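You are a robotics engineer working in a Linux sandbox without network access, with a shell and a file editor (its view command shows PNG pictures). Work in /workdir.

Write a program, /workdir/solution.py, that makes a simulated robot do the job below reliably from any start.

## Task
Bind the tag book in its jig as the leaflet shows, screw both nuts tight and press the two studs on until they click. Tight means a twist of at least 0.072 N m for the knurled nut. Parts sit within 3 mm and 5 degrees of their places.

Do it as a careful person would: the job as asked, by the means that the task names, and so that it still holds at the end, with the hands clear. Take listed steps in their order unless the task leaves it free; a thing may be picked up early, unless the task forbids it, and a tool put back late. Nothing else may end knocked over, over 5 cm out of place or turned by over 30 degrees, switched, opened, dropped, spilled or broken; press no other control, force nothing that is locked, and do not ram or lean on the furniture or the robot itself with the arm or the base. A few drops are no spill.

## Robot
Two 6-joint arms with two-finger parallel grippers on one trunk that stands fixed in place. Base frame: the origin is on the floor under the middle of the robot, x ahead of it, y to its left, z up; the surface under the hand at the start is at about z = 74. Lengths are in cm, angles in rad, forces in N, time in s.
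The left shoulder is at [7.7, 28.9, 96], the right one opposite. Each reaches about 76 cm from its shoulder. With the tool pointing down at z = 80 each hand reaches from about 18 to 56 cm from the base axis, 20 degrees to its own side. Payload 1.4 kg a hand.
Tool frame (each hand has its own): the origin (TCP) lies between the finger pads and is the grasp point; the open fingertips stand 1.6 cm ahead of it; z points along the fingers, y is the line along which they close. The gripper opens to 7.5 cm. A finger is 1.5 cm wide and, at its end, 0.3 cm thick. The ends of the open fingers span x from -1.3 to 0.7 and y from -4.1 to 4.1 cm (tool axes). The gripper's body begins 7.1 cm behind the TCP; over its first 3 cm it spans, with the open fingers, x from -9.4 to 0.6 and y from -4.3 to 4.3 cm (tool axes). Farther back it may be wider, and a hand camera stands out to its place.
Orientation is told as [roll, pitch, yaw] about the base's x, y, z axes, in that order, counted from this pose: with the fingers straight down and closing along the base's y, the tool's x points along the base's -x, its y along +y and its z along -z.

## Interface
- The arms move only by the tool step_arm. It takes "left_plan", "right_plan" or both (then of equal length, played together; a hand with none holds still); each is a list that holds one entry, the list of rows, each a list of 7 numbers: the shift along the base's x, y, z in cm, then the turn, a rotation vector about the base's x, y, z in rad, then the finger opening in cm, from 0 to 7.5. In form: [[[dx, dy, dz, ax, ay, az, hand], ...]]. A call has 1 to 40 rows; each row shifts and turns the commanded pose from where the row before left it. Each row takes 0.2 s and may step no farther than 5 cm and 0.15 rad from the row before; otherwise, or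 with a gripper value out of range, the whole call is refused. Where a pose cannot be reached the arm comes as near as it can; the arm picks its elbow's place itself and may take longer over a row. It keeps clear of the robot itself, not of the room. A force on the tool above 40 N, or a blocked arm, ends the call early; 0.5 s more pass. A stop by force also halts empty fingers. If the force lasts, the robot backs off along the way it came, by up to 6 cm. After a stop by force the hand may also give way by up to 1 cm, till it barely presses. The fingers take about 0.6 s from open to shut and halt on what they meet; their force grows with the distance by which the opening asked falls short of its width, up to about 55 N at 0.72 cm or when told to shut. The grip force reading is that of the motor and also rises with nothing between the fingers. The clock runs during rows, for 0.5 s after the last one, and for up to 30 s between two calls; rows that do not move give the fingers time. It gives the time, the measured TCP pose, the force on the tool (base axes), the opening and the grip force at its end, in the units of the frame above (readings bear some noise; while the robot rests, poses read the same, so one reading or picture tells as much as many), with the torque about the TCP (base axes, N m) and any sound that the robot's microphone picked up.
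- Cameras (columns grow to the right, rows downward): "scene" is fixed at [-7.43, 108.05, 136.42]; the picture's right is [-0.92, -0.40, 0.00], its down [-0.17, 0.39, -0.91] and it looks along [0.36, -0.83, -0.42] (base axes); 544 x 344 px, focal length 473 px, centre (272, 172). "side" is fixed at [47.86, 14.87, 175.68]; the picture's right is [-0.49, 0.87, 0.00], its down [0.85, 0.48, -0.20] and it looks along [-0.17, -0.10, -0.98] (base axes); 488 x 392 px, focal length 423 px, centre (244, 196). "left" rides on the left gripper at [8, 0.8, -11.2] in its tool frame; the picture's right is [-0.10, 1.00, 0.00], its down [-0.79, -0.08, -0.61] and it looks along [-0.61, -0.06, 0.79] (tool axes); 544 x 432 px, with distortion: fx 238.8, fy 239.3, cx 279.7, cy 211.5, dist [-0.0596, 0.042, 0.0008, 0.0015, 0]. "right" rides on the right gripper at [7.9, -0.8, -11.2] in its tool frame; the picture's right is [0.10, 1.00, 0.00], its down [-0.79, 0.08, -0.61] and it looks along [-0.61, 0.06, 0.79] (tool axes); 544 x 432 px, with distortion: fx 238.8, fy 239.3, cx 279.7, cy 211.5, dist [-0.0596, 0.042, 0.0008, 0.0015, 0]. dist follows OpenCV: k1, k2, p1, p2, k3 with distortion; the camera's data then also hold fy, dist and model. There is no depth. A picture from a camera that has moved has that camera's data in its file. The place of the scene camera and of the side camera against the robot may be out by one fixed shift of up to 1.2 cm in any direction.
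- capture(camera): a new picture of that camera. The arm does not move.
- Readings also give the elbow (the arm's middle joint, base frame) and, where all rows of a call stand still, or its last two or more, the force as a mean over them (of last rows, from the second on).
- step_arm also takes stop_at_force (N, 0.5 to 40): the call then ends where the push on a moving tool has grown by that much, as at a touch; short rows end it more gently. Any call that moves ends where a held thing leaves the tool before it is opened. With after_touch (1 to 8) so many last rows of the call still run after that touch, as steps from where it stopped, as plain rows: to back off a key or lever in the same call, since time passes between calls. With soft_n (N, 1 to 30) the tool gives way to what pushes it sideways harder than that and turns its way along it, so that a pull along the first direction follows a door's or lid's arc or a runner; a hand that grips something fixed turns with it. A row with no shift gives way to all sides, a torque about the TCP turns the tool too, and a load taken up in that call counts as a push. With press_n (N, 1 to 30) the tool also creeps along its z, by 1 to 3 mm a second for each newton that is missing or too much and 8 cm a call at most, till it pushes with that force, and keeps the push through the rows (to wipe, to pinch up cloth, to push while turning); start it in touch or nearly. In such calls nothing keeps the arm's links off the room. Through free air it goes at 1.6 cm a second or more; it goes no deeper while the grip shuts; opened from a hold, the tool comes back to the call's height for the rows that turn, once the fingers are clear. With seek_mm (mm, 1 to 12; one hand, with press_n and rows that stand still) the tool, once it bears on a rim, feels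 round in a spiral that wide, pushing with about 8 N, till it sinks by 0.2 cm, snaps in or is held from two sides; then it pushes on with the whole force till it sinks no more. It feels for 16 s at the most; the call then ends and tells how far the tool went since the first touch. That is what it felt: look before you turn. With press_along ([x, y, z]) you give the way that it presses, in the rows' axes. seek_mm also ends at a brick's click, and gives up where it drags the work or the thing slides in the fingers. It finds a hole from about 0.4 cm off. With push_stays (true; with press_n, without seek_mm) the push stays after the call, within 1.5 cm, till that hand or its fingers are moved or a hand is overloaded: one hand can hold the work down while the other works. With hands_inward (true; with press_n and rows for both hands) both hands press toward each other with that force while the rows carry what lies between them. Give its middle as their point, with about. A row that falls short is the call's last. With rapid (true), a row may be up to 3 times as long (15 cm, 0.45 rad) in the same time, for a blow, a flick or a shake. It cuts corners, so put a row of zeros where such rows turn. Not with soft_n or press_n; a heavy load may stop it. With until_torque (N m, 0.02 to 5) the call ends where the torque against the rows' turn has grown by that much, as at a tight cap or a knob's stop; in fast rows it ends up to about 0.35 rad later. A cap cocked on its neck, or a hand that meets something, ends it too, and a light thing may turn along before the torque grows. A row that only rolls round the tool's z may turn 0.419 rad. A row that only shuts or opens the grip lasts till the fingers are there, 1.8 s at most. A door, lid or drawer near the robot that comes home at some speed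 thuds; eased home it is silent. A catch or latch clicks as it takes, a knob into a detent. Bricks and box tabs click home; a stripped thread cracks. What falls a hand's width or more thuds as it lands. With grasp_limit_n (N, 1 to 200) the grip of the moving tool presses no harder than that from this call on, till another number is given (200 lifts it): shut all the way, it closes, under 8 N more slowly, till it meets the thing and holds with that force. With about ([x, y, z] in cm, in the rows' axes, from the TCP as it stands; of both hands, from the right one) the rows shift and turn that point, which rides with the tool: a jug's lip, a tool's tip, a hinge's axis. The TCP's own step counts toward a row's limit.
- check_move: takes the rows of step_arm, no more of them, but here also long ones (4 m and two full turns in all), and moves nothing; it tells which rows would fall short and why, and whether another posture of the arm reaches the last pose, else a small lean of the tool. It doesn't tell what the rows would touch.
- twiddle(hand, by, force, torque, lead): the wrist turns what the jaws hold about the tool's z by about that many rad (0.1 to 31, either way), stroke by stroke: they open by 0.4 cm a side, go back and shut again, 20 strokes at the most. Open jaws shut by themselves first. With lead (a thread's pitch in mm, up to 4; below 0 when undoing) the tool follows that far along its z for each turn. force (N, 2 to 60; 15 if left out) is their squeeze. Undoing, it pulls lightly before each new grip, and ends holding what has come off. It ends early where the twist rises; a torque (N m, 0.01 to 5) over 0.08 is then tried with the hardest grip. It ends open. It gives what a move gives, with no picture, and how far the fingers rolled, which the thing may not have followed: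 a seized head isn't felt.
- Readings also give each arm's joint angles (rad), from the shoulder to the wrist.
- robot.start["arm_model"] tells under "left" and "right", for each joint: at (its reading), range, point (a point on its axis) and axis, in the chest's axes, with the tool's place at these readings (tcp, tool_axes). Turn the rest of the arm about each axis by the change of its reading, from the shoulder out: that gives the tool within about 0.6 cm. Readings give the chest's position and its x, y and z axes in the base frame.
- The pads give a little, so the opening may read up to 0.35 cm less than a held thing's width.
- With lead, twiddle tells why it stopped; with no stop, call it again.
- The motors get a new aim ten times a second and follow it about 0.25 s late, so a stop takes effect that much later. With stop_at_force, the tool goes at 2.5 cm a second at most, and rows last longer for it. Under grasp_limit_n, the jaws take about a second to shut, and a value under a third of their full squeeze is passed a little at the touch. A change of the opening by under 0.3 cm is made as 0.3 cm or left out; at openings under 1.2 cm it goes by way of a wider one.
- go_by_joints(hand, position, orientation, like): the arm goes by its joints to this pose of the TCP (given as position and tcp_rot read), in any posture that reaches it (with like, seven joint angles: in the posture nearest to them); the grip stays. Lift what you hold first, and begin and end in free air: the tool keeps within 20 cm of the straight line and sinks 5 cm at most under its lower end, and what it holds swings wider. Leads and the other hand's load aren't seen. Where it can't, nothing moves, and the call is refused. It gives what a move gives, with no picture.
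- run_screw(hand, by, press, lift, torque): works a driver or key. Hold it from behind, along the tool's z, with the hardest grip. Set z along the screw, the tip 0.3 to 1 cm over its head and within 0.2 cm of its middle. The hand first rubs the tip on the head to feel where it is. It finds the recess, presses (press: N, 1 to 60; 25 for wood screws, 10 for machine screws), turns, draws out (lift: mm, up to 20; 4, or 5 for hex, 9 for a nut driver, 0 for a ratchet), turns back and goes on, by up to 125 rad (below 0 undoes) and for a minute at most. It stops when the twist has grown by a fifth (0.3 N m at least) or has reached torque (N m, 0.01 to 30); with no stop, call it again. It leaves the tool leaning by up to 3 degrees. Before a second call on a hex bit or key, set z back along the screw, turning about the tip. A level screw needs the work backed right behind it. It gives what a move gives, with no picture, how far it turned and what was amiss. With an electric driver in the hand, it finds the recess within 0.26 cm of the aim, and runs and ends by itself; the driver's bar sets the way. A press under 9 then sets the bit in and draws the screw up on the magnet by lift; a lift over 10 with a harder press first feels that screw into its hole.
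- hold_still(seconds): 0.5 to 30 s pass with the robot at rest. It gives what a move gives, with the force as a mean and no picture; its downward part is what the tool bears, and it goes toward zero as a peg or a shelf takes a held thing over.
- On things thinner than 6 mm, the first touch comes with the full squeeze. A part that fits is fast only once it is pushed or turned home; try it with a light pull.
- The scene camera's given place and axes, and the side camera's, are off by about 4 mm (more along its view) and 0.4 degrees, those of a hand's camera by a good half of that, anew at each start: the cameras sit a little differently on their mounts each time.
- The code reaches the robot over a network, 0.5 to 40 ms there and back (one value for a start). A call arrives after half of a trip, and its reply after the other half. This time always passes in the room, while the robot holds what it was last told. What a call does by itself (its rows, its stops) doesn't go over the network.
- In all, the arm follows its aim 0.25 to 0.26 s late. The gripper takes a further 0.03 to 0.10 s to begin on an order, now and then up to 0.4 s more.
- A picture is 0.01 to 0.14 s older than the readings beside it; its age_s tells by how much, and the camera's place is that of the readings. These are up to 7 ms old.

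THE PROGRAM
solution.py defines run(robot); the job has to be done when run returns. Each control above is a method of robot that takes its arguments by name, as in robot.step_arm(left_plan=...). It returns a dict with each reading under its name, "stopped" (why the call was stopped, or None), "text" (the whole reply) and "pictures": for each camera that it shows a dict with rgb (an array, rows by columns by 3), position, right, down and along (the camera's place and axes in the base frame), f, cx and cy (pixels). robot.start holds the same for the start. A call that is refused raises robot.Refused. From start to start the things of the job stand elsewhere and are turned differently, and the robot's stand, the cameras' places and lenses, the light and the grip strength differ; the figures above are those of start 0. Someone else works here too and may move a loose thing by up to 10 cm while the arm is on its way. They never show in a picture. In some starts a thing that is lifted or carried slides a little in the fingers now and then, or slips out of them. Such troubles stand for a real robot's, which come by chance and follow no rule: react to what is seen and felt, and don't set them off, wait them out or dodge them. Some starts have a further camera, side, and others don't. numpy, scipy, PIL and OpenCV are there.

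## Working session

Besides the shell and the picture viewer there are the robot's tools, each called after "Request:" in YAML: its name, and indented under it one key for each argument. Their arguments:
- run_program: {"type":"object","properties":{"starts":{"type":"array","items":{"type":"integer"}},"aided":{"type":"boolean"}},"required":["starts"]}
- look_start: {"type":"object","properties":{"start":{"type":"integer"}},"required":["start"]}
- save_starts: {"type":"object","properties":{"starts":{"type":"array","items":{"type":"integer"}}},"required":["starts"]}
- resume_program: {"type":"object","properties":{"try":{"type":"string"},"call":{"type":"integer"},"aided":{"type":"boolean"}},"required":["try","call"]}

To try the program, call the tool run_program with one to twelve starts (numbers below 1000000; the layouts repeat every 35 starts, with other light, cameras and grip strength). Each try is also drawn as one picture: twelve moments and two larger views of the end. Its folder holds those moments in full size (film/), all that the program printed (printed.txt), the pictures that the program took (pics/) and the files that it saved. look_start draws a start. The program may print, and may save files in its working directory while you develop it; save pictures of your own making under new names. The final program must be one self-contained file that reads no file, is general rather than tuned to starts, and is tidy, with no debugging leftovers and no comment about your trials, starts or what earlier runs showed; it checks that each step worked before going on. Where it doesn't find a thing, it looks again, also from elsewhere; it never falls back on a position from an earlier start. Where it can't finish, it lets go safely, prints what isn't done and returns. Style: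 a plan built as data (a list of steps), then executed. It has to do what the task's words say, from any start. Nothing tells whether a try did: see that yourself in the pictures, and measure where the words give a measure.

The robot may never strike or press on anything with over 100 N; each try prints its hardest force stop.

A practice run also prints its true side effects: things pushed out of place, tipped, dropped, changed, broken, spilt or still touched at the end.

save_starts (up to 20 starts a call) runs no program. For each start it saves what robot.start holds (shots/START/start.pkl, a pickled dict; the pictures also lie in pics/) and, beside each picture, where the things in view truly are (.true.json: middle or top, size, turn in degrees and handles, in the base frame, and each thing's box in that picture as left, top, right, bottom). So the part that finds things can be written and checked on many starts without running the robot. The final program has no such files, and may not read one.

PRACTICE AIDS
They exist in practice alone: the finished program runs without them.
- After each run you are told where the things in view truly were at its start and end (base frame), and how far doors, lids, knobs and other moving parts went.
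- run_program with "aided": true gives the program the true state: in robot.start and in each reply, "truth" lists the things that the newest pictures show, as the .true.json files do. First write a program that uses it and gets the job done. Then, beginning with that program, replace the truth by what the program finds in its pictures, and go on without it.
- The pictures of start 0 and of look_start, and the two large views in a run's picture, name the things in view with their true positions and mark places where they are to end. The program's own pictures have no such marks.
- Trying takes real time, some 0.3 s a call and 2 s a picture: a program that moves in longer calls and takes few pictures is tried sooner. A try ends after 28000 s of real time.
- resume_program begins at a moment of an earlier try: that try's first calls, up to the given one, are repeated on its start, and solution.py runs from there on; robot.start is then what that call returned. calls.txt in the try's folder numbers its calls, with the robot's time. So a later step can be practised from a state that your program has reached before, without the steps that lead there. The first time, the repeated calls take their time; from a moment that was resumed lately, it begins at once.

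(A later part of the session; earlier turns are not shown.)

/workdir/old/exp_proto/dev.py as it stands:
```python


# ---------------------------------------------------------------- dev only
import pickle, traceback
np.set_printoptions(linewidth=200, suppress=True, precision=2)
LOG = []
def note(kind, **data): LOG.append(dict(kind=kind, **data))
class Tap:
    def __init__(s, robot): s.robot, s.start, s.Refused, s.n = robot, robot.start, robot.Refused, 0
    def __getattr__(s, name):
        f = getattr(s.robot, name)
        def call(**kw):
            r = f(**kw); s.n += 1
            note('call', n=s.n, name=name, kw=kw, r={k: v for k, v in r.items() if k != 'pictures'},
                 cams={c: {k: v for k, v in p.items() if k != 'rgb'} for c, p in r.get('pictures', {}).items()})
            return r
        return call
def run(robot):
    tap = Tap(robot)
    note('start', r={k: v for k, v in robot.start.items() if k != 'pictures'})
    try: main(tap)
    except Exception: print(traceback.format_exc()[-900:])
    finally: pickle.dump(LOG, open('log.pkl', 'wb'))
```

```bash
cd /workdir; cat src/60_job.py; cat exp/dev.py; cat build.sh
```

```text
# ---------------------------------------------------------------- the job

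CLOSED = BACK + 4 * BAR + 3 * SHEET     # the height of the front cover's underside
STEADY = [0.5, 0.5, 0.5, 0.02, 0.02, 0.02]      # how far the book may be from where it was last seen
SEATED = 0.45                           # a part that looks higher than this is held up
NUT_SQUEEZE = 33                        # N; the pads slip round the nut once it is well tight


def table_spots(kind):
    """Poses for a part on the free table before the jig."""
    return [upright([-12, -6.5, TABLE - PLATE], turn) @ frame(-kind.middle)
            for turn in np.radians([0] if kind.round else [0, -12, 12, -25, 25])]


def search_offsets():
    """Where to try a fit, counted from where the pictures put it."""
    rings = [(radius * np.cos(angle), radius * np.sin(angle), 0)
             for radius, count in ((0.11, 4), (0.2, 6)) for angle in np.pi / 2 + 2 * np.pi * np.arange(count) / count]
    return [np.array(offset, float) for offset in [(0, 0, 0)] * 3 + rings]


class OutOfReach(Interrupted):
    """No posture of the arms serves."""


class Sighting:
    """A part that was seen lying at a pose, counted from where the jig first stood."""

    def __init__(self, kind, pose, backed):
        self.kind, self.pose, self.backed = kind, pose, backed

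    def covers(self, other):
        middle = carry(inverse(self.pose) @ other.pose, other.kind.middle)[:2]
        return cv2.pointPolygonTest(self.kind.outline.astype(np.float32), middle.tolist(), True) > -0.6

    def overlaps(self, other):
        return self.covers(other) or other.covers(self)


class Job:
    """The left hand builds the book. The right one passes it the parts that it cannot reach, by way of the table."""

    def __init__(self, robot):
        self.worker, self.helper = Hand(robot, "left"), Hand(robot, "right")
        self.loose = []                 # sightings of the parts that lie about
        self.bound = []                 # (kind, pose in the jig's frame) of the parts in the book
        self.surveys, self.troubled = 0, False

    def use(self, hand):
        (self.helper if hand is self.worker else self.worker).park()
        return hand

    def book(self, hand):
        """The shapes of the book so far, with their poses."""
        return [(kind.shape, hand.jig @ pose) for kind, pose in self.bound]

    def fixtures(self, hand):
        return [(JIG, hand.jig)] + self.book(hand)

    def easiest(self, planner, *arguments):
        """What a planner gives with the least strain on the arms' reach that will do."""
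        for strain in (0, 0.16, 0.25, 0.33):
            self.worker.strain = self.helper.strain = strain
            plan = planner(*arguments)
            if plan:
                return plan
        raise OutOfReach("no posture of the arms reaches there")

    def get_ready(self):
        for hand in (self.helper, self.worker):
            if hand.home is None:
                self.use(hand).find_jig()
                self.survey(hand, [(-12, 26), (-2, 26)])

    # ---- finding parts

    def survey(self, hand, viewpoints, kinds=PARTS):
        """Note the loose parts seen from viewpoints that are counted from the jig, toward the hand's own side."""
        x, y = carry(hand.home, BINDING_JIG.middle)[:2]
        for ahead, aside in viewpoints:
            self.use(hand).stand_at([x + ahead, y + aside * hand.outward, 96], 0, -10)
            picture, area = hand.look(), (x - 24, x + 12, hand.pose[1, 3] - 28, hand.pose[1, 3] + 28)
            for kind in kinds:
                for fit in picture.search(kind, area, TRAY + 0.4 * (kind.height == SHEET), self.fixtures(hand)):
                    self.remember(hand, kind, fit.pose, fit.backed)

    def remember(self, hand, kind, pose, backed=2.0):
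        """Note a part, unless the book or a part that was seen better explains the sight."""
        x, y, _ = carry(inverse(hand.jig) @ pose, kind.middle)
        new = Sighting(kind, inverse(hand.home) @ pose, backed)
        rivals = [seen for seen in self.loose if seen.overlaps(new)]
        if not (abs(x) < 4 and -13 < y < 2.5) and all(backed > rival.backed for rival in rivals):
            self.loose = [seen for seen in self.loose if seen not in rivals] + [new]

    def whereabouts(self, kind):
        """Take the best sighting of a kind from the notes; looks round again if there is none."""
        for _ in range(3):
            sightings = [seen for seen in self.loose if seen.kind is kind]
            if sightings:
                best = max(sightings, key=lambda seen: seen.backed)
                self.loose.remove(best)
                return best.pose
            self.surveys += 1
            shift = 3 * (self.surveys % 3 - 1)
            self.survey(self.worker, [(shift - 12, 0), (shift - 2, 0), (shift - 2, 22), (shift - 12, 28)], [kind])
            self.survey(self.helper, [(shift - 12, 26), (shift - 2, 20)], [kind])
        raise Interrupted(f"no {kind.name} is to be seen")

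    # ---- fetching parts

    def plan_fetch(self, kind, place, usable):
        """The hand, the part's pose and the grasp to take it with, and where to lay it down if it must be;
        None if it is out of reach."""
        near, grasps = carry(place, kind.middle)[1] > -15, usable()
        for grasp in grasps if near else ():
            pose = self.worker.workable(kind, self.worker.home @ place, grasp)
            if pose is not None:
                return self.worker, pose, grasp, None
        spots = [spot for spot in table_spots(kind)
                 if any(self.worker.workable(kind, self.worker.home @ spot, grasp) is not None for grasp in grasps)]
        for hand in (self.worker, self.helper) if near else (self.helper, self.worker):
            for grasp in carrying_grasps(kind):
                pose = hand.workable(kind, hand.home @ place, grasp)
                for spot in spots if pose is not None else ():
                    laid = hand.workable(kind, hand.home @ spot, grasp)
                    if laid is not None:
                        return hand, pose, grasp, laid
        return None

    def fetch(self, kind, usable):
        """Get a part of this kind into the worker's fingers, in one of the grasps that usable lists."""
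        for _ in range(8):
            try:
                hand, pose, grasp, spot = self.easiest(self.plan_fetch, kind, self.whereabouts(kind), usable)
            except OutOfReach:
                continue
            found = self.use(hand).approach(kind, pose, grasp, self.fixtures(hand))
            if found is None:
                continue
            if np.linalg.norm(difference(found, pose) * [1, 1, 1, 8, 8, 8]) > 2.5:
                self.remember(hand, kind, found)
                continue
            hand.pick(kind, found, grasp, self.fixtures(hand))
            if spot is None:
                return
            hand.put(spot)
            self.remember(hand, kind, spot)
        raise Interrupted(f"the {kind.name} could not be picked up")

    # ---- work at the book

    def line_up(self, base, pose, others):
        """Look at the part in the fingers and at a shape under it. Gives that shape's pose."""
        hand = self.worker
        picture = hand.look()
        hand.check_load(picture)
        fit = picture.fit(base, pose, STEADY, 8, others + [(hand.load.shape, hand.pose @ hand.held)])
        if fit.backed < POSSIBLE:
            raise Interrupted("the book is not where it was")
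        return fit.pose

    def set_on(self, base, pose, others, place, rubs):
        """Fit the held part over what stands up from a shape; place is its pose there as it first touches.
        Gives the shape's pose as last seen."""
        hand = self.worker
        hand.travel(shifted(pose @ place @ inverse(hand.held), 0.5 * Z))
        for count, offset in enumerate(search_offsets()):
            for last in (False, False, True):
                pose = self.line_up(base, pose, others)
                goal = pose @ frame(offset) @ place @ inverse(hand.held)
                miss = difference(shifted(goal, 0.5 * Z), hand.pose)
                if last or np.linalg.norm(miss * [1, 1, 0.7, 0, 0, 4]) < 0.45:
                    break
                hand.slide(shifted(goal, 0.5 * Z))
            if hand.peck(goal, 0.25, rubs, count * rubs):
                return pose
            if hand.load.round:
                hand.correct_height(hand.pose[2, 3] - goal[2, 3])
            hand.hoist(goal[2, 3] + 0.6)
        raise Interrupted(f"the {hand.load.name} does not go on")

    def inspect(self, kind, seat, grasp, highest):
        """Look for a part at its seat in the book, or held up above it. Gives how far above, or None."""
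        hand = self.use(self.worker)
        view = hand.jig @ seat @ grasp
        view = shifted(view, (TRAVEL - view[2, 3]) * Z)
        if np.linalg.norm(difference(view, hand.pose)[:3]) > 1.5:
            hand.travel(view, grip=min(OPEN, kind.width + 1.9))
        picture = hand.look()
        jig = picture.fit(JIG, hand.jig, STEADY, 8, self.book(hand) + [(kind.shape, hand.jig @ seat)])
        if jig.backed < 0.6:
            hand.find_jig()
            raise Interrupted("the jig is not where it was")
        hand.jig, best = jig.pose, Fit(seat)
        spread = [0.1, 0.1, 0.4, 0.002, 0.002, 0.002] if kind.round else [0.1, 0.1, 0.4, 0.06, 0.03, 0.03]
        for height in np.arange(seat[2, 3], highest + 0.1, 0.3):
            fit = picture.fit(kind.shape, hand.jig @ shifted(seat, (height - seat[2, 3]) * Z), spread, 2, tries=2)
            if fit.backed > best.backed + 0.03 and picture.resembles(kind, fit.pose):
                best = fit
        astray = (inverse(hand.jig @ seat) @ best.pose)[:3, 3]
        note("confirm", name=kind.name, astray=twist_of(inverse(hand.jig @ seat) @ best.pose), backed=(jig.backed, best.backed))
        return astray[2] if best.backed > 0.85 * kind.sure and np.hypot(*astray[:2]) < 0.35 else None

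    def confirm(self, kind, seat, grasp):
        """Count a part to the book if it is seen at its seat."""
        height = self.inspect(kind, seat, grasp, seat[2, 3] + 0.6)
        if height is None or height > SEATED:
            raise Interrupted(f"the {kind.name} does not sit where it should")
        self.bound.append((kind, seat))

    def regrasp(self, kind, pose, grasp):
        """Take hold of a part that is on its post or pin already."""
        hand = self.worker
        hand.travel(shifted(pose @ grasp, 2 * Z), grip=min(OPEN, kind.width + 1.4))
        hand.take_hold(kind, pose, grasp, (), stands=False)
        hand.engaged = True

    # ---- pages and bars

    def threading_grasps(self, kind, seat):
        hand = self.worker
        return [grasp for grasp in fitting_grasps(kind)
                if hand.can_work(hand.jig @ seat @ grasp, hand.jig @ frame((POST_TOP + 0.6) * Z) @ grasp)]

    def thread(self, kind):
        """Thread a page or bar onto the posts and lay it on the stack."""
        hand, seat = self.worker, frame((BACK + sum(other.height for other, _ in self.bound)) * Z)
        usable = partial(self.threading_grasps, kind, seat)
        grasp = self.easiest(usable)[0]
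        height = self.inspect(kind, seat, grasp, POST_TOP) if self.troubled else None
        if height is None:
            self.fetch(kind, usable)
        elif height > SEATED:
            self.regrasp(kind, hand.jig @ shifted(seat, height * Z), grasp)
        if hand.load:
            grasp = inverse(hand.held)
            self.lower(seat)
        self.confirm(kind, seat, grasp)

    def lower(self, seat):
        """Work the held page or bar over the posts' ends and their shoulders, down to its seat."""
        hand, shoulder = self.worker, frame((POST_TOP - THREAD) * Z)
        for _ in range(3):
            if not hand.engaged:
                hand.jig = self.set_on(JIG, hand.jig, self.book(hand), frame(POST_TOP * Z), 3)
            goal = hand.jig @ shoulder @ inverse(hand.held)
            hand.engaged = hand.pose[2, 3] < goal[2, 3] - 0.3 or hand.peck(goal, 0.25, 12)
            if hand.engaged:
                break
            hand.hoist(goal[2, 3] + THREAD + 0.6)
        else:
            raise Interrupted(f"the {hand.load.name} sticks on the posts")
        goal = shifted(hand.jig @ seat @ inverse(hand.held), 0.3 * Z)
        if goal[2, 3] < hand.pose[2, 3]:
            hand.slide(goal, speed=0.6, free=False)
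        hand.let_go()

    # ---- nuts

    def trimmings(self):
        """The shapes on the front cover, with their poses."""
        return [(kind.shape, self.worker.jig @ pose) for kind, pose in self.bound if kind.round]

    def sweep(self, position, grasp):
        """The least and greatest yaw of a nut at this position between which a grasp can turn it, if wide enough."""
        hand = self.worker
        middle, ends = yaw_of(hand.facing(position)), []
        for way in (-1, 1):
            turns = middle + way * np.radians(np.arange(0, 91, 10))
            ends += list(takewhile(lambda turn: hand.can_work(upright(position + Z / 2, turn) @ grasp), turns))[-1:]
        return ends if ends and np.ptp(ends) > 0.8 else None

    def screwing_grasps(self, position):
        sweeps = [(self.sweep(position, grasp), grasp) for grasp in fitting_grasps(KNURLED_NUT)]
        spans = [(min(np.ptp(ends), 2.0), grasp) for ends, grasp in sweeps if ends]
        return [grasp for _, grasp in sorted(spans, key=lambda span: -span[0])]

    def screw(self, x):
        """Set a nut on the post at x and screw it down tight."""
        hand, seat = self.worker, frame([x, 0, CLOSED + SHEET])
        position = (hand.jig @ seat)[:3, 3]
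        grasps = self.easiest(self.screwing_grasps, position)
        seat = inverse(hand.jig) @ hand.facing(position)
        height = self.inspect(KNURLED_NUT, seat, grasps[0], POST_TOP) if self.troubled else None
        if height is None:
            self.fetch(KNURLED_NUT, lambda: grasps)
            least, greatest = self.easiest(self.sweep, position, inverse(hand.held))
            cover = hand.jig @ frame(CLOSED * Z)
            place = upright([x, 0, POST_TOP - CLOSED], (least + 3 * greatest) / 4 - yaw_of(cover))
            position = carry(self.set_on(COVER, cover, self.trimmings(), place, 0), [x, 0, SHEET])
            hand.engaged = True
        else:
            self.regrasp(KNURLED_NUT, hand.jig @ shifted(seat, height * Z), grasps[0])
            position = (hand.pose @ hand.held)[:3, 3] - height * Z
        self.tighten(position)
        hand.let_go()
        self.confirm(KNURLED_NUT, seat, inverse(hand.held))

    def tighten(self, centre):
        """Turn the nut down stroke by stroke. Each begins with a short, firm turn that tells the nut's twist."""
        hand, grasp = self.worker, inverse(self.worker.held)
        least, greatest = self.easiest(self.sweep, centre, grasp)
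        nut, twists, turned = hand.pose @ hand.held, [], 0.0
        yaw = yaw_of(nut)
        hand.turn(upright(centre + (nut[2, 3] - centre[2] - 0.1) * Z, yaw) @ grasp, centre, least - yaw, push=2,
                  grasp_limit_n=NUT_SQUEEZE)
        for stroke in range(60):
            hand.relax()
            hand.send([], grip=2.7, still=3)
            tool = hand.turn(upright(centre + 0.15 * Z, least) @ grasp, centre, greatest - least)
            hand.settle(tool, 0.1, 0.12, 3)
            hand.send([], grip=0, still=4, grasp_limit_n=FIRM)
            hand.check_grip()
            tool = hand.turn(tool, centre, -0.14, push=1.5, still=2)
            twists.append(hand.reply["left_ft_torque"][2])
            note("probe", twist=twists[-1], turned=turned, lag=hand.aim - hand.joints, truth=peek(hand))
            if turned > 8.5 * 2 * np.pi or (len(twists) > 6 and min(twists[-3:]) > np.median(twists) + 0.09):
                return
            hand.turn(tool, centre, least + 0.14 - greatest, push=1.5, grasp_limit_n=NUT_SQUEEZE)
            turned += greatest - least

    # ---- studs

    def pressing_grasps(self, kind, seat):
        hand = self.worker
        poses = [hand.facing((hand.jig @ seat)[:3, 3] + height * Z) for height in (0, 2.5)]
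        return [grasp for grasp in fitting_grasps(kind) if hand.can_work(*(pose @ grasp for pose in poses))]

    def press(self, kind, y):
        """Set a stud on the pin at y and press it till it clicks."""
        hand, seat = self.worker, frame([0, y, CLOSED + SHEET])
        grasps = self.easiest(self.pressing_grasps, kind, seat)
        seat = inverse(hand.jig) @ hand.facing((hand.jig @ seat)[:3, 3])
        height = self.inspect(kind, seat, grasps[0], CLOSED + PIN_TOP) if self.troubled else None
        if height is None:
            self.fetch(kind, lambda: grasps)
            cover, yaw = hand.jig @ frame(CLOSED * Z), yaw_of(seat)
            cover = self.set_on(COVER, cover, self.trimmings(), upright([0, y, PIN_TOP], yaw), 0)
            goal, hand.engaged = cover @ upright([0, y, SHEET], yaw) @ inverse(hand.held), True
        else:
            self.regrasp(kind, hand.jig @ shifted(seat, height * Z), grasps[0])
            goal = shifted(hand.pose, -height * Z)
        for push in (4, 8, 12, 16, 20, 24, 28, 32):
            aim = hand.bearing(goal, push)
            hand.send([(hand.aim + aim) / 2, aim], still=3)
            if hand.reply.get("heard"):
                break
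        note("press", push=push, heard=hand.reply.get("heard"))
        hand.let_go()
        self.confirm(kind, seat, inverse(hand.held))

    # ---- trouble

    def free_spots(self, hand):
        spots = [hand.workable(hand.load, hand.home @ spot, inverse(hand.held)) for spot in table_spots(hand.load)]
        return [spot for spot in spots if spot is not None]

    def recover(self):
        """Empty both hands safely: a part that is on its post stays there, any other is laid on the table."""
        for hand in (self.worker, self.helper):
            hand.relax()
            hand.send([], still=3)
            if hand.load and hand.grips() and not hand.engaged:
                hand.rise()
                spot, kind = self.easiest(self.free_spots, hand)[0], hand.load
                hand.put(spot)
                self.remember(hand, kind, spot)
            else:
                if hand.load and not hand.engaged:
                    self.loose = [seen for seen in self.loose if seen.kind is not hand.load]
                hand.let_go()

    def attempt(self, text, action, arguments):
        """Do a step, clearing up and trying again after trouble. Tells whether it was done."""
        self.troubled = False
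        for _ in range(5):
            try:
                if self.troubled:
                    self.recover()
                action(self, *arguments)
                return True
            except (Interrupted, self.worker.robot.Refused) as trouble:
                print(f"While trying to {text}: {trouble}")
                note("trouble", text=str(trouble))
                self.troubled = True
        return False


PLAN = [
    ("find the jig and the parts", Job.get_ready),
    ("thread the first spacer bar", Job.thread, SPACER_BAR),
    ("thread the pink page", Job.thread, PINK_PAGE),
    ("thread the second spacer bar", Job.thread, SPACER_BAR),
    ("thread the cream page", Job.thread, CREAM_PAGE),
    ("thread the third spacer bar", Job.thread, SPACER_BAR),
    ("thread the gold page", Job.thread, GOLD_PAGE),
    ("thread the fourth spacer bar", Job.thread, SPACER_BAR),
    ("thread the front cover", Job.thread, FRONT_COVER),
    ("screw the far nut tight", Job.screw, POST_X),
    ("screw the near nut tight", Job.screw, -POST_X),
    ("press on the rose stud", Job.press, ROSE_STUD, MIDDLE_PIN),
    ("press on the jewel stud", Job.press, JEWEL_STUD, TIP_PIN),
]


# ---------------------------------------------------------------- dev only
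import pickle, traceback, io, glob, time
np.set_printoptions(linewidth=200, suppress=True, precision=2)
LOG = []; TAP = [None]
def note(kind_, **data): LOG.append(dict(kind=kind_, n=TAP[0].n, wall=time.time(), cpu=time.process_time(), **data))
def named(x): return next((k for k, v in globals().items() if v is x and k.isupper()), None)
class Tap:
    def __init__(s, robot): s.robot, s.start, s.Refused, s.n = robot, robot.start, robot.Refused, 0; TAP[0] = s
    def __getattr__(s, name):
        f = getattr(s.robot, name)
        def call(**kw):
            if s.n > MOST: raise RuntimeError('too long')
            r = f(**kw); s.n += 1
            note('call', name=name, kw=kw, r={k: v for k, v in r.items() if k not in ('pictures', 'text')},
                 cams={c: {k: v for k, v in p.items() if k != 'rgb'} for c, p in r.get('pictures', {}).items()})
            return r
        return call
def peek(hand):
    if 'truth' not in hand.robot.start: return None
    return [(t['name'], t['centre'], t['yaw']) for t in hand.robot.capture(camera=hand.side).get('truth', []) if t['name'] == 'back cover' or (t['name'] == 'knurled nut' and t['centre'][2] > 78)]
_look, _fit, _loose, _peck, _adjust = Hand.look, Picture.fit, Picture.fit_loose, Hand.peck, Hand.adjust
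def look(self):
    P = _look(self); P.n, P.mount, P.opening = self.robot.n, self.mount, self.opening
    note('look', side=self.side, camera=P.camera, mount=self.mount, opening=self.opening, tint=self.table_tint, by=traceback.extract_stack()[-2].name); return P
def fit(self, shape, expected, spread, reach, others=(), tries=12):
    f = _fit(self, shape, expected, spread, reach, others, tries)
    if hasattr(self, 'n'):
        b = inverse(self.camera)
        note('fit', shape=named(shape), pose=b @ f.pose, guess=b @ expected, backed=f.backed, count=f.count, others=[(named(s), b @ p) for s, p in others], mount=self.mount, opening=self.opening, camera=self.camera, by=[fr.name for fr in traceback.extract_stack()[-5:-1] if fr.name[0] != '<' and fr.name != 'loose'][-2:]); LOG[-1]['n'] = self.n
    return f
def loose(self, kind, *a):
    f = _loose(self, kind, *a); LOG[-1].update(what=kind.name, alike=float(f.backed > 0)); return f
def peck(self, goal, depth, rubs, first=0):
    n = self.robot.n; ok = _peck(self, goal, depth, rubs, first)
    note('peck', what=self.load.name, ok=ok, calls=self.robot.n - n, miss=difference(self.pose, goal), rubs=sum(e['kind'] == 'rub' and e['n'] > n for e in LOG[-80:]), most=rubs); return ok
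_rub = Arm.rub
def rub(self, *a): z = self.pose[2, 3]; _rub(self, *a); note('rub', force=self.rubbing, z=z, goal=a[0][2, 3])
def adjust(self, views): r = _adjust(self, views); note('adjust', side=self.side, misfit=r, offsets=self.offsets, jig=self.jig); return r
Hand.look, Picture.fit, Picture.fit_loose, Hand.peck, Hand.adjust, Arm.rub = look, fit, loose, peck, adjust, rub
def freeze(job):
    class P(pickle.Pickler):
        def persistent_id(s, o): return 'robot' if o is TAP[0] else named(o) if isinstance(o, Kind) else None
        def reducer_override(s, o):
            if isinstance(o, (Job, Hand, Fit, Sighting)): return (dict, ([('cls', type(o).__name__)] + [(k, v) for k, v in o.__dict__.items() if k != 'reply'],))
            return NotImplemented
    b = io.BytesIO(); P(b).dump(job); return b.getvalue()
def thaw(blob):
    class U(pickle.Unpickler):
        def persistent_load(s, i): return TAP[0] if i == 'robot' else globals()[i]
    def build(o):
        if isinstance(o, dict) and 'cls' in o:
            x = object.__new__(globals()[o['cls']]); x.__dict__.update({k: build(v) for k, v in o.items() if k != 'cls'}); return x
        return type(o)(map(build, o)) if isinstance(o, (list, tuple)) else o
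    return build(U(io.BytesIO(blob)).load())
RESUME = None; UNTIL = 99; MOST = 1300
def main(robot):
    first = 0
    if RESUME:
        first = RESUME[1]; job = thaw([e for e in pickle.load(open(glob.glob('/workdir/runs/%s*/log.pkl' % RESUME[0])[0], 'rb')) if e['kind'] == 'step' and e['index'] == first][0]['state'])
    else: job = Job(robot)
    for k, (text, action, *args) in list(enumerate(PLAN))[first:UNTIL]:
        note('step', index=k, text=text, state=freeze(job))
        if not job.attempt(text, action, args): break
    note('step', index=k + 1, text='end', state=freeze(job)); print('done', robot.n)
def run(robot):
    tap = Tap(robot); t = time.time()
    note('start', r={k: v for k, v in robot.start.items() if k != 'pictures'})
    try: main(tap)
    except Exception: note('error', text=traceback.format_exc()); print([e['text'] for e in LOG if e['kind'] == 'step'][-1:], tap.n, traceback.format_exc()[-300:])
    finally: print('%d s' % (time.time() - t)); pickle.dump(LOG, open('log.pkl', 'wb'))
#!/bin/bash
# usage: build.sh [python lines]  -> dev build
cd /workdir; (cat src/[0-6]*.py exp/dev.py; for l in "$@"; do echo "$l"; done) > solution.py; python3 -m py_compile solution.py && wc -l solution.py
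```

```bash
cd /workdir; cat src/20_shapes.py src/25_kinds.py
```

```text
# ---------------------------------------------------------------- shapes
# An edge is sampled as rows of (point, direction).

def line(start, end, spacing=0.25):
    start, end = np.array(start, float), np.array(end, float)
    length = np.linalg.norm(end - start)
    margin = min(0.2, length / 3) / length
    shares = np.linspace(margin, 1 - margin, max(2, int(length / spacing)))[:, None]
    return np.hstack([start + shares * (end - start), 0 * shares + unit(end - start)])


def oval(x, y, z, half_x, half_y=None, count=24):
    half_y = half_y or half_x
    angle = (np.arange(count) + 0.5) * 2 * np.pi / count
    along = unit(np.c_[-half_x * np.sin(angle), half_y * np.cos(angle), 0 * angle])
    return np.c_[x + half_x * np.cos(angle), y + half_y * np.sin(angle), z + 0 * angle, along]


class Prism:
    """An upright convex solid; its corners run anticlockwise."""

    def __init__(self, corners, foot, top, show=("top", "foot")):
        self.corners, self.foot, self.top, self.show = np.array(corners, float), foot, top, show
        ahead = np.roll(self.corners, -1, axis=0)
        outward = unit((ahead - self.corners)[:, ::-1] * [1, -1])
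        self.normals = np.vstack([np.c_[outward, np.zeros(len(outward))], Z, -Z])
        self.levels = np.r_[(outward * self.corners).sum(1), top, -foot]
        sides = [line([*a, top], [*b, top]) for a, b in zip(self.corners, ahead) if show]
        self.rim = np.vstack(sides) if sides else np.zeros((0, 6))

    def hides(self, points, eye, margin):
        """Which points the solid, grown by margin, hides from the eye."""
        room = self.levels + margin - self.normals @ eye
        rate = (points - eye) @ self.normals.T
        with np.errstate(divide="ignore", invalid="ignore"):
            share = room / rate
        enter = np.where(rate < 0, share, 0).max(1)
        leave = np.where(rate >= 0, share, 1).min(1)
        return enter < np.minimum(leave, 1)

    def edges(self, eye, focal):
        """The edges that face the eye and stand apart from each other in its picture."""
        sight = eye - self.rim[:, :3]
        distance = np.linalg.norm(sight, axis=1)
        outward = np.cross(self.rim[:, 3:], Z)
        side_px = (self.top - self.foot) * focal * (sight * outward).sum(1) / distance ** 2
        found = [self.rim[(side_px < 0.4) | (side_px > 2.5)]] if "top" in self.show else []
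        if "foot" in self.show:
            found.append(self.rim[side_px > 2.5] - [0, 0, self.top - self.foot, 0, 0, 0])
        return found


class Drum(Prism):
    """An upright cylinder; its brim is the near half of its top edge."""

    def __init__(self, x, y, radius, foot, top, show=("top", "foot", "flanks")):
        super().__init__(oval(x, y, 0, radius, count=16)[:, :2], foot, top, ())
        self.middle, self.radius, self.show = np.array([x, y]), radius, show
        self.rim = oval(x, y, top, radius, count=32)

    def edges(self, eye, focal):
        found = super().edges(eye, focal)
        towards = eye[:2] - self.middle
        if "brim" in self.show:
            found.append(self.rim[(self.rim[:, :2] - self.middle) @ towards > 0])
        away = np.linalg.norm(towards)
        if "flanks" in self.show and away > 0.25 * abs(eye[2] - self.top) + self.radius:
            for angle in np.arctan2(towards[1], towards[0]) + np.arccos(self.radius / away) * np.array([1, -1]):
                x, y = self.middle + self.radius * np.array([np.cos(angle), np.sin(angle)])
                found.append(line([x, y, self.foot], [x, y, self.top], 0.15))
        return found


class Dome:
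    """The cap of a ball on the upright axis."""

    def __init__(self, radius, foot, top):
        self.foot, self.ball = foot, (radius ** 2 + (top - foot) ** 2) / (2 * (top - foot))
        self.middle, self.rim = (top - self.ball) * Z, oval(0, 0, foot, radius, count=32)

    def hides(self, points, eye, margin):
        sight = unit(eye - points)
        along = np.maximum(0, ((self.middle - points) * sight).sum(1))
        nearest = points + along[:, None] * sight
        return (np.linalg.norm(nearest - self.middle, axis=1) < self.ball + margin / 6) & (nearest[:, 2] > self.foot)

    def edges(self, eye, focal):
        sight, share = unit(eye - self.middle), self.ball / np.linalg.norm(eye - self.middle)
        across = unit(np.cross(Z, sight))
        axes = np.array([across, np.cross(sight, across), sight])
        ring = oval(0, 0, share * self.ball, self.ball * np.sqrt(1 - share ** 2), count=40)
        ring = np.hstack([self.middle + ring[:, :3] @ axes, ring[:, 3:] @ axes])
        return [self.rim, ring[ring[:, 2] > self.foot]]


def block(x0, x1, y0, y1, foot, top, show=("top", "foot")):
    return Prism([(x0, y0), (x1, y0), (x1, y1), (x0, y1)], foot, top, show)


class Shape:
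    """Solids and flat marks that move as one."""

    def __init__(self, solids, marks=()):
        self.solids, self.marks = list(solids), list(marks)
        self.middle = solids[0].rim[:, :3].mean(0)

    def hides(self, points, eye, margin):
        return np.any([solid.hides(points, eye, margin) for solid in self.solids], axis=0)

    def edges(self, eye, focal):
        found = np.vstack([edge for solid in self.solids for edge in solid.edges(eye, focal)] + self.marks)
        return found[~self.hides(found[:, :3], eye, -0.03)]


# Frames: the jig's origin is on its plate midway between the posts; that of a page or bar is on its underside
# midway between the holes; y points from the tag's tip to its holes. Round parts have it in the middle of the foot.
TABLE, TRAY, PLATE = 74.0, 74.6, 75.4
POST_X, POST_TOP, THREAD = 1.9, 5.7, 0.9
BACK, SHEET, BAR, WIDTH = 0.4, 0.3, 0.8, 5.6
MIDDLE_PIN, TIP_PIN, PIN_TOP = -5.0, -9.2, 0.9
TAG = [(-2.8, 0.9), (-2.8, -10.3), (-1.6, -11.5), (1.6, -11.5), (2.8, -10.3), (2.8, 0.9)]


def holes(z):
    return [oval(x, 0, z, 0.27, count=12) for x in (-POST_X, POST_X)]


def button(z):
    return Drum(0, -9.1, 1.1, z, z + 0.74, ("top",))


JIG = Shape([block(-4.6, 4.6, -13.5, 2.9, -1.04, 0),
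             block(2.85, 3.4, -8.8, -0.8, 0, 0.32, ("top",)), block(-3.4, -2.85, -8.8, -0.8, 0, 0.32, ("top",)),
             block(-1.4, 1.4, 0.95, 1.52, 0, 0.32, ("top",)), block(-1.4, 1.4, -12.12, -11.55, 0, 0.32, ("top",)),
             Prism(TAG, 0, BACK, ()), button(BACK)]
            + [Drum(x, 0, 0.23, BACK, POST_TOP - 0.15, ("flanks",)) for x in (-POST_X, POST_X)],
            [oval(0, -5.0, BACK, 2.0, 1.3, 40)])
PAGE = Shape([Prism(TAG, 0, SHEET), button(SHEET)], holes(SHEET))
COVER = Shape([Prism(TAG, 0, SHEET)] + [Drum(0, y, 0.24, SHEET, 0.8, ("flanks",)) for y in (MIDDLE_PIN, TIP_PIN)],
              holes(SHEET) + [oval(x, TIP_PIN, SHEET, 0.66, count=16) for x in (-1.5, 1.5)]
              + [oval(1.53 * np.cos(a), MIDDLE_PIN + 1.53 * np.sin(a), SHEET, 0.2, count=6)
                 for a in np.arange(16) * np.pi / 8])
SPACER = Shape([block(-2.8, 2.8, -0.7, 0.7, 0, BAR)], holes(BAR))
NUT = Shape([Drum(0, 0, 0.75, 0, 1.14, ("foot", "flanks")), Dome(0.75, 1.14, 1.53)])
ROSE = Shape([Drum(0, 0, 1.26, 0, 0.92, ("brim", "foot", "flanks"))])
JEWEL = Shape([Drum(0, 0, 0.9, 0, 0.85), Dome(0.745, 0.85, 1.4)])

# A finger's outline in the tool frame, y counted outward from its pad: down its back, over its tip, up its slant.
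FINGER = np.array([(0.64, 1.80, -3.74), (0.65, 1.13, -2.17), (0.63, 0.74, -1.21), (0.62, 0.53, 0.08),
                   (0.63, 0.25, 1.53), (0.54, 0.02, 1.55), (-0.39, 0.01, 1.52), (-0.64, 0.01, 1.38),
                   (-1.68, 0.00, 0.16), (-2.59, 0.06, -0.83), (-4.12, 0.17, -2.53)])
FINGER_ROOT = np.array([(0.65, 3.0, -6.0), (0.65, 3.0, -7.3), (0.65, 0.0, -7.3), (-7.0, 0.0, -5.6)])
GRIPPER_BODY = np.array([(0.7, -9.0, -6.3), (0.7, 9.0, -6.3), (-9.0, 9.0, -7.0), (-9.0, -9.0, -7.0),
                         (-4.0, -9.0, -14.0), (-4.0, 9.0, -14.0)])


def finger_points(points, opening, side):
    return (points + [0, opening / 2, 0]) * [1, side, 1]


class Fingers:
    """The outline of both fingers as the hand's own camera sees it."""

    def __init__(self, opening):
        chains = [finger_points(FINGER, opening, side) for side in (-1, 1)]
        self.outline = np.vstack([line(a, b, 0.15) for chain in chains for a, b in zip(chain, chain[1:])])
        self.middle = np.zeros(3)

    def edges(self, eye, focal):
        return self.outline


# ---------------------------------------------------------------- kinds of thing

CELL = 0.25                             # of the plan views in which things are looked for


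def tints(rgb):
    """Redness, blueness and brightness, on scales that a change of light only shifts."""
    logs = np.log(np.maximum(rgb, 0) + 8.0)
    return np.stack([logs[..., 0] - logs[..., 1], logs[..., 2] - logs[..., 1], logs.mean(-1)], -1)


def disc(radius, y=0.0):
    return oval(0, y, 0, radius)[:, :2]


class Kind:
    """A kind of thing. Its face is an outline seen from above, less a gap. Its tint, counted from the table's,
    lies in three ranges. sure is the share of its edges that a picture must back."""

    def __init__(self, name, shape, ranges, height, width, outline=None, gap=None, sure=0.76):
        self.name, self.shape, self.height, self.width, self.sure = name, shape, height, width, sure
        self.tint, self.leeway = np.mean(ranges, axis=1), np.ptp(ranges, axis=1) / 2
        self.round = outline is None
        self.outline, self.gap = disc(width / 2) if self.round else np.array(outline), gap
        self.middle = np.r_[(self.outline.min(0) + self.outline.max(0)) / 2, 0]
        self.radius = np.linalg.norm(self.outline - self.middle[:2], axis=1).max()
        cells = np.argwhere(self.stencil(0)[0])
        self.face = np.c_[(cells - cells.max(0) / 2 - cells.min(0) / 2) * CELL + self.middle[:2], [height] * len(cells)]

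    def likeness(self, tint):
        """From 0 to 1, for the tints of single pixels."""
        return np.exp(-0.5 * (((tint - self.tint) / np.hypot(0.04, 0.65 * self.leeway)) ** 2).sum(-1))

    def stencil(self, yaw):
        """The cells of a plan view that the face covers, and those of a band round it."""
        half = int(self.radius / CELL) + 5
        face = np.zeros((2 * half + 1, 2 * half + 1), np.uint8)
        for corners, value in ((self.outline, 1), (self.gap, 0)):
            if corners is not None:
                cells = (corners - self.middle[:2]) @ rotation(yaw * Z)[:2, :2].T / CELL + half
                cv2.fillPoly(face, [np.round(16 * cells[:, ::-1]).astype(np.int32)], value, shift=4)
        narrow, wide = (cv2.getStructuringElement(cv2.MORPH_ELLIPSE, (size, size)) for size in (3, 9))
        band = cv2.dilate(face, wide) - cv2.dilate(face, narrow)
        return cv2.erode(face, narrow).astype(np.float32), band.astype(np.float32)


def page(name, *ranges):
    return Kind(name, PAGE, ranges, SHEET, WIDTH, TAG, disc(1.1, -9.1))


BINDING_JIG = Kind("jig", JIG, [(-0.24, -0.03), (0.1, 0.32), (-1.0, -0.1)], 0, 9.2, JIG.solids[0].corners,
                   np.array(TAG), sure=0.5)
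SPACER_BAR = Kind("spacer bar", SPACER, [(-0.02, 0.34), (-0.17, 0.18), (-1.8, -0.3)], BAR, WIDTH,
                  SPACER.solids[0].corners, sure=0.7)
PINK_PAGE = page("pink page", (0.13, 0.34), (0.16, 0.32), (-0.6, 0.45))
CREAM_PAGE = page("cream page", (-0.08, 0.03), (0.01, 0.1), (-0.5, 0.55))
GOLD_PAGE = page("gold page", (0.04, 0.2), (-0.5, -0.22), (-0.9, 0.3))
FRONT_COVER = Kind("front cover", COVER, [(-0.88, -0.45), (0.08, 0.28), (-0.9, 0.1)], SHEET, WIDTH, TAG, sure=0.6)
KNURLED_NUT = Kind("nut", NUT, [(0.0, 0.24), (-0.6, -0.14), (-1.2, 0.25)], 1.14, 1.5, sure=0.7)
ROSE_STUD = Kind("rose stud", ROSE, [(0.45, 0.98), (0.04, 0.34), (-1.8, -0.5)], 0.92, 2.8, sure=0.45)
JEWEL_STUD = Kind("jewel stud", JEWEL, [(-0.45, -0.05), (0.35, 0.82), (-1.2, -0.05)], 1.1, 1.8, sure=0.45)
PARTS = [SPACER_BAR, PINK_PAGE, CREAM_PAGE, GOLD_PAGE, FRONT_COVER, KNURLED_NUT, ROSE_STUD, JEWEL_STUD]
```

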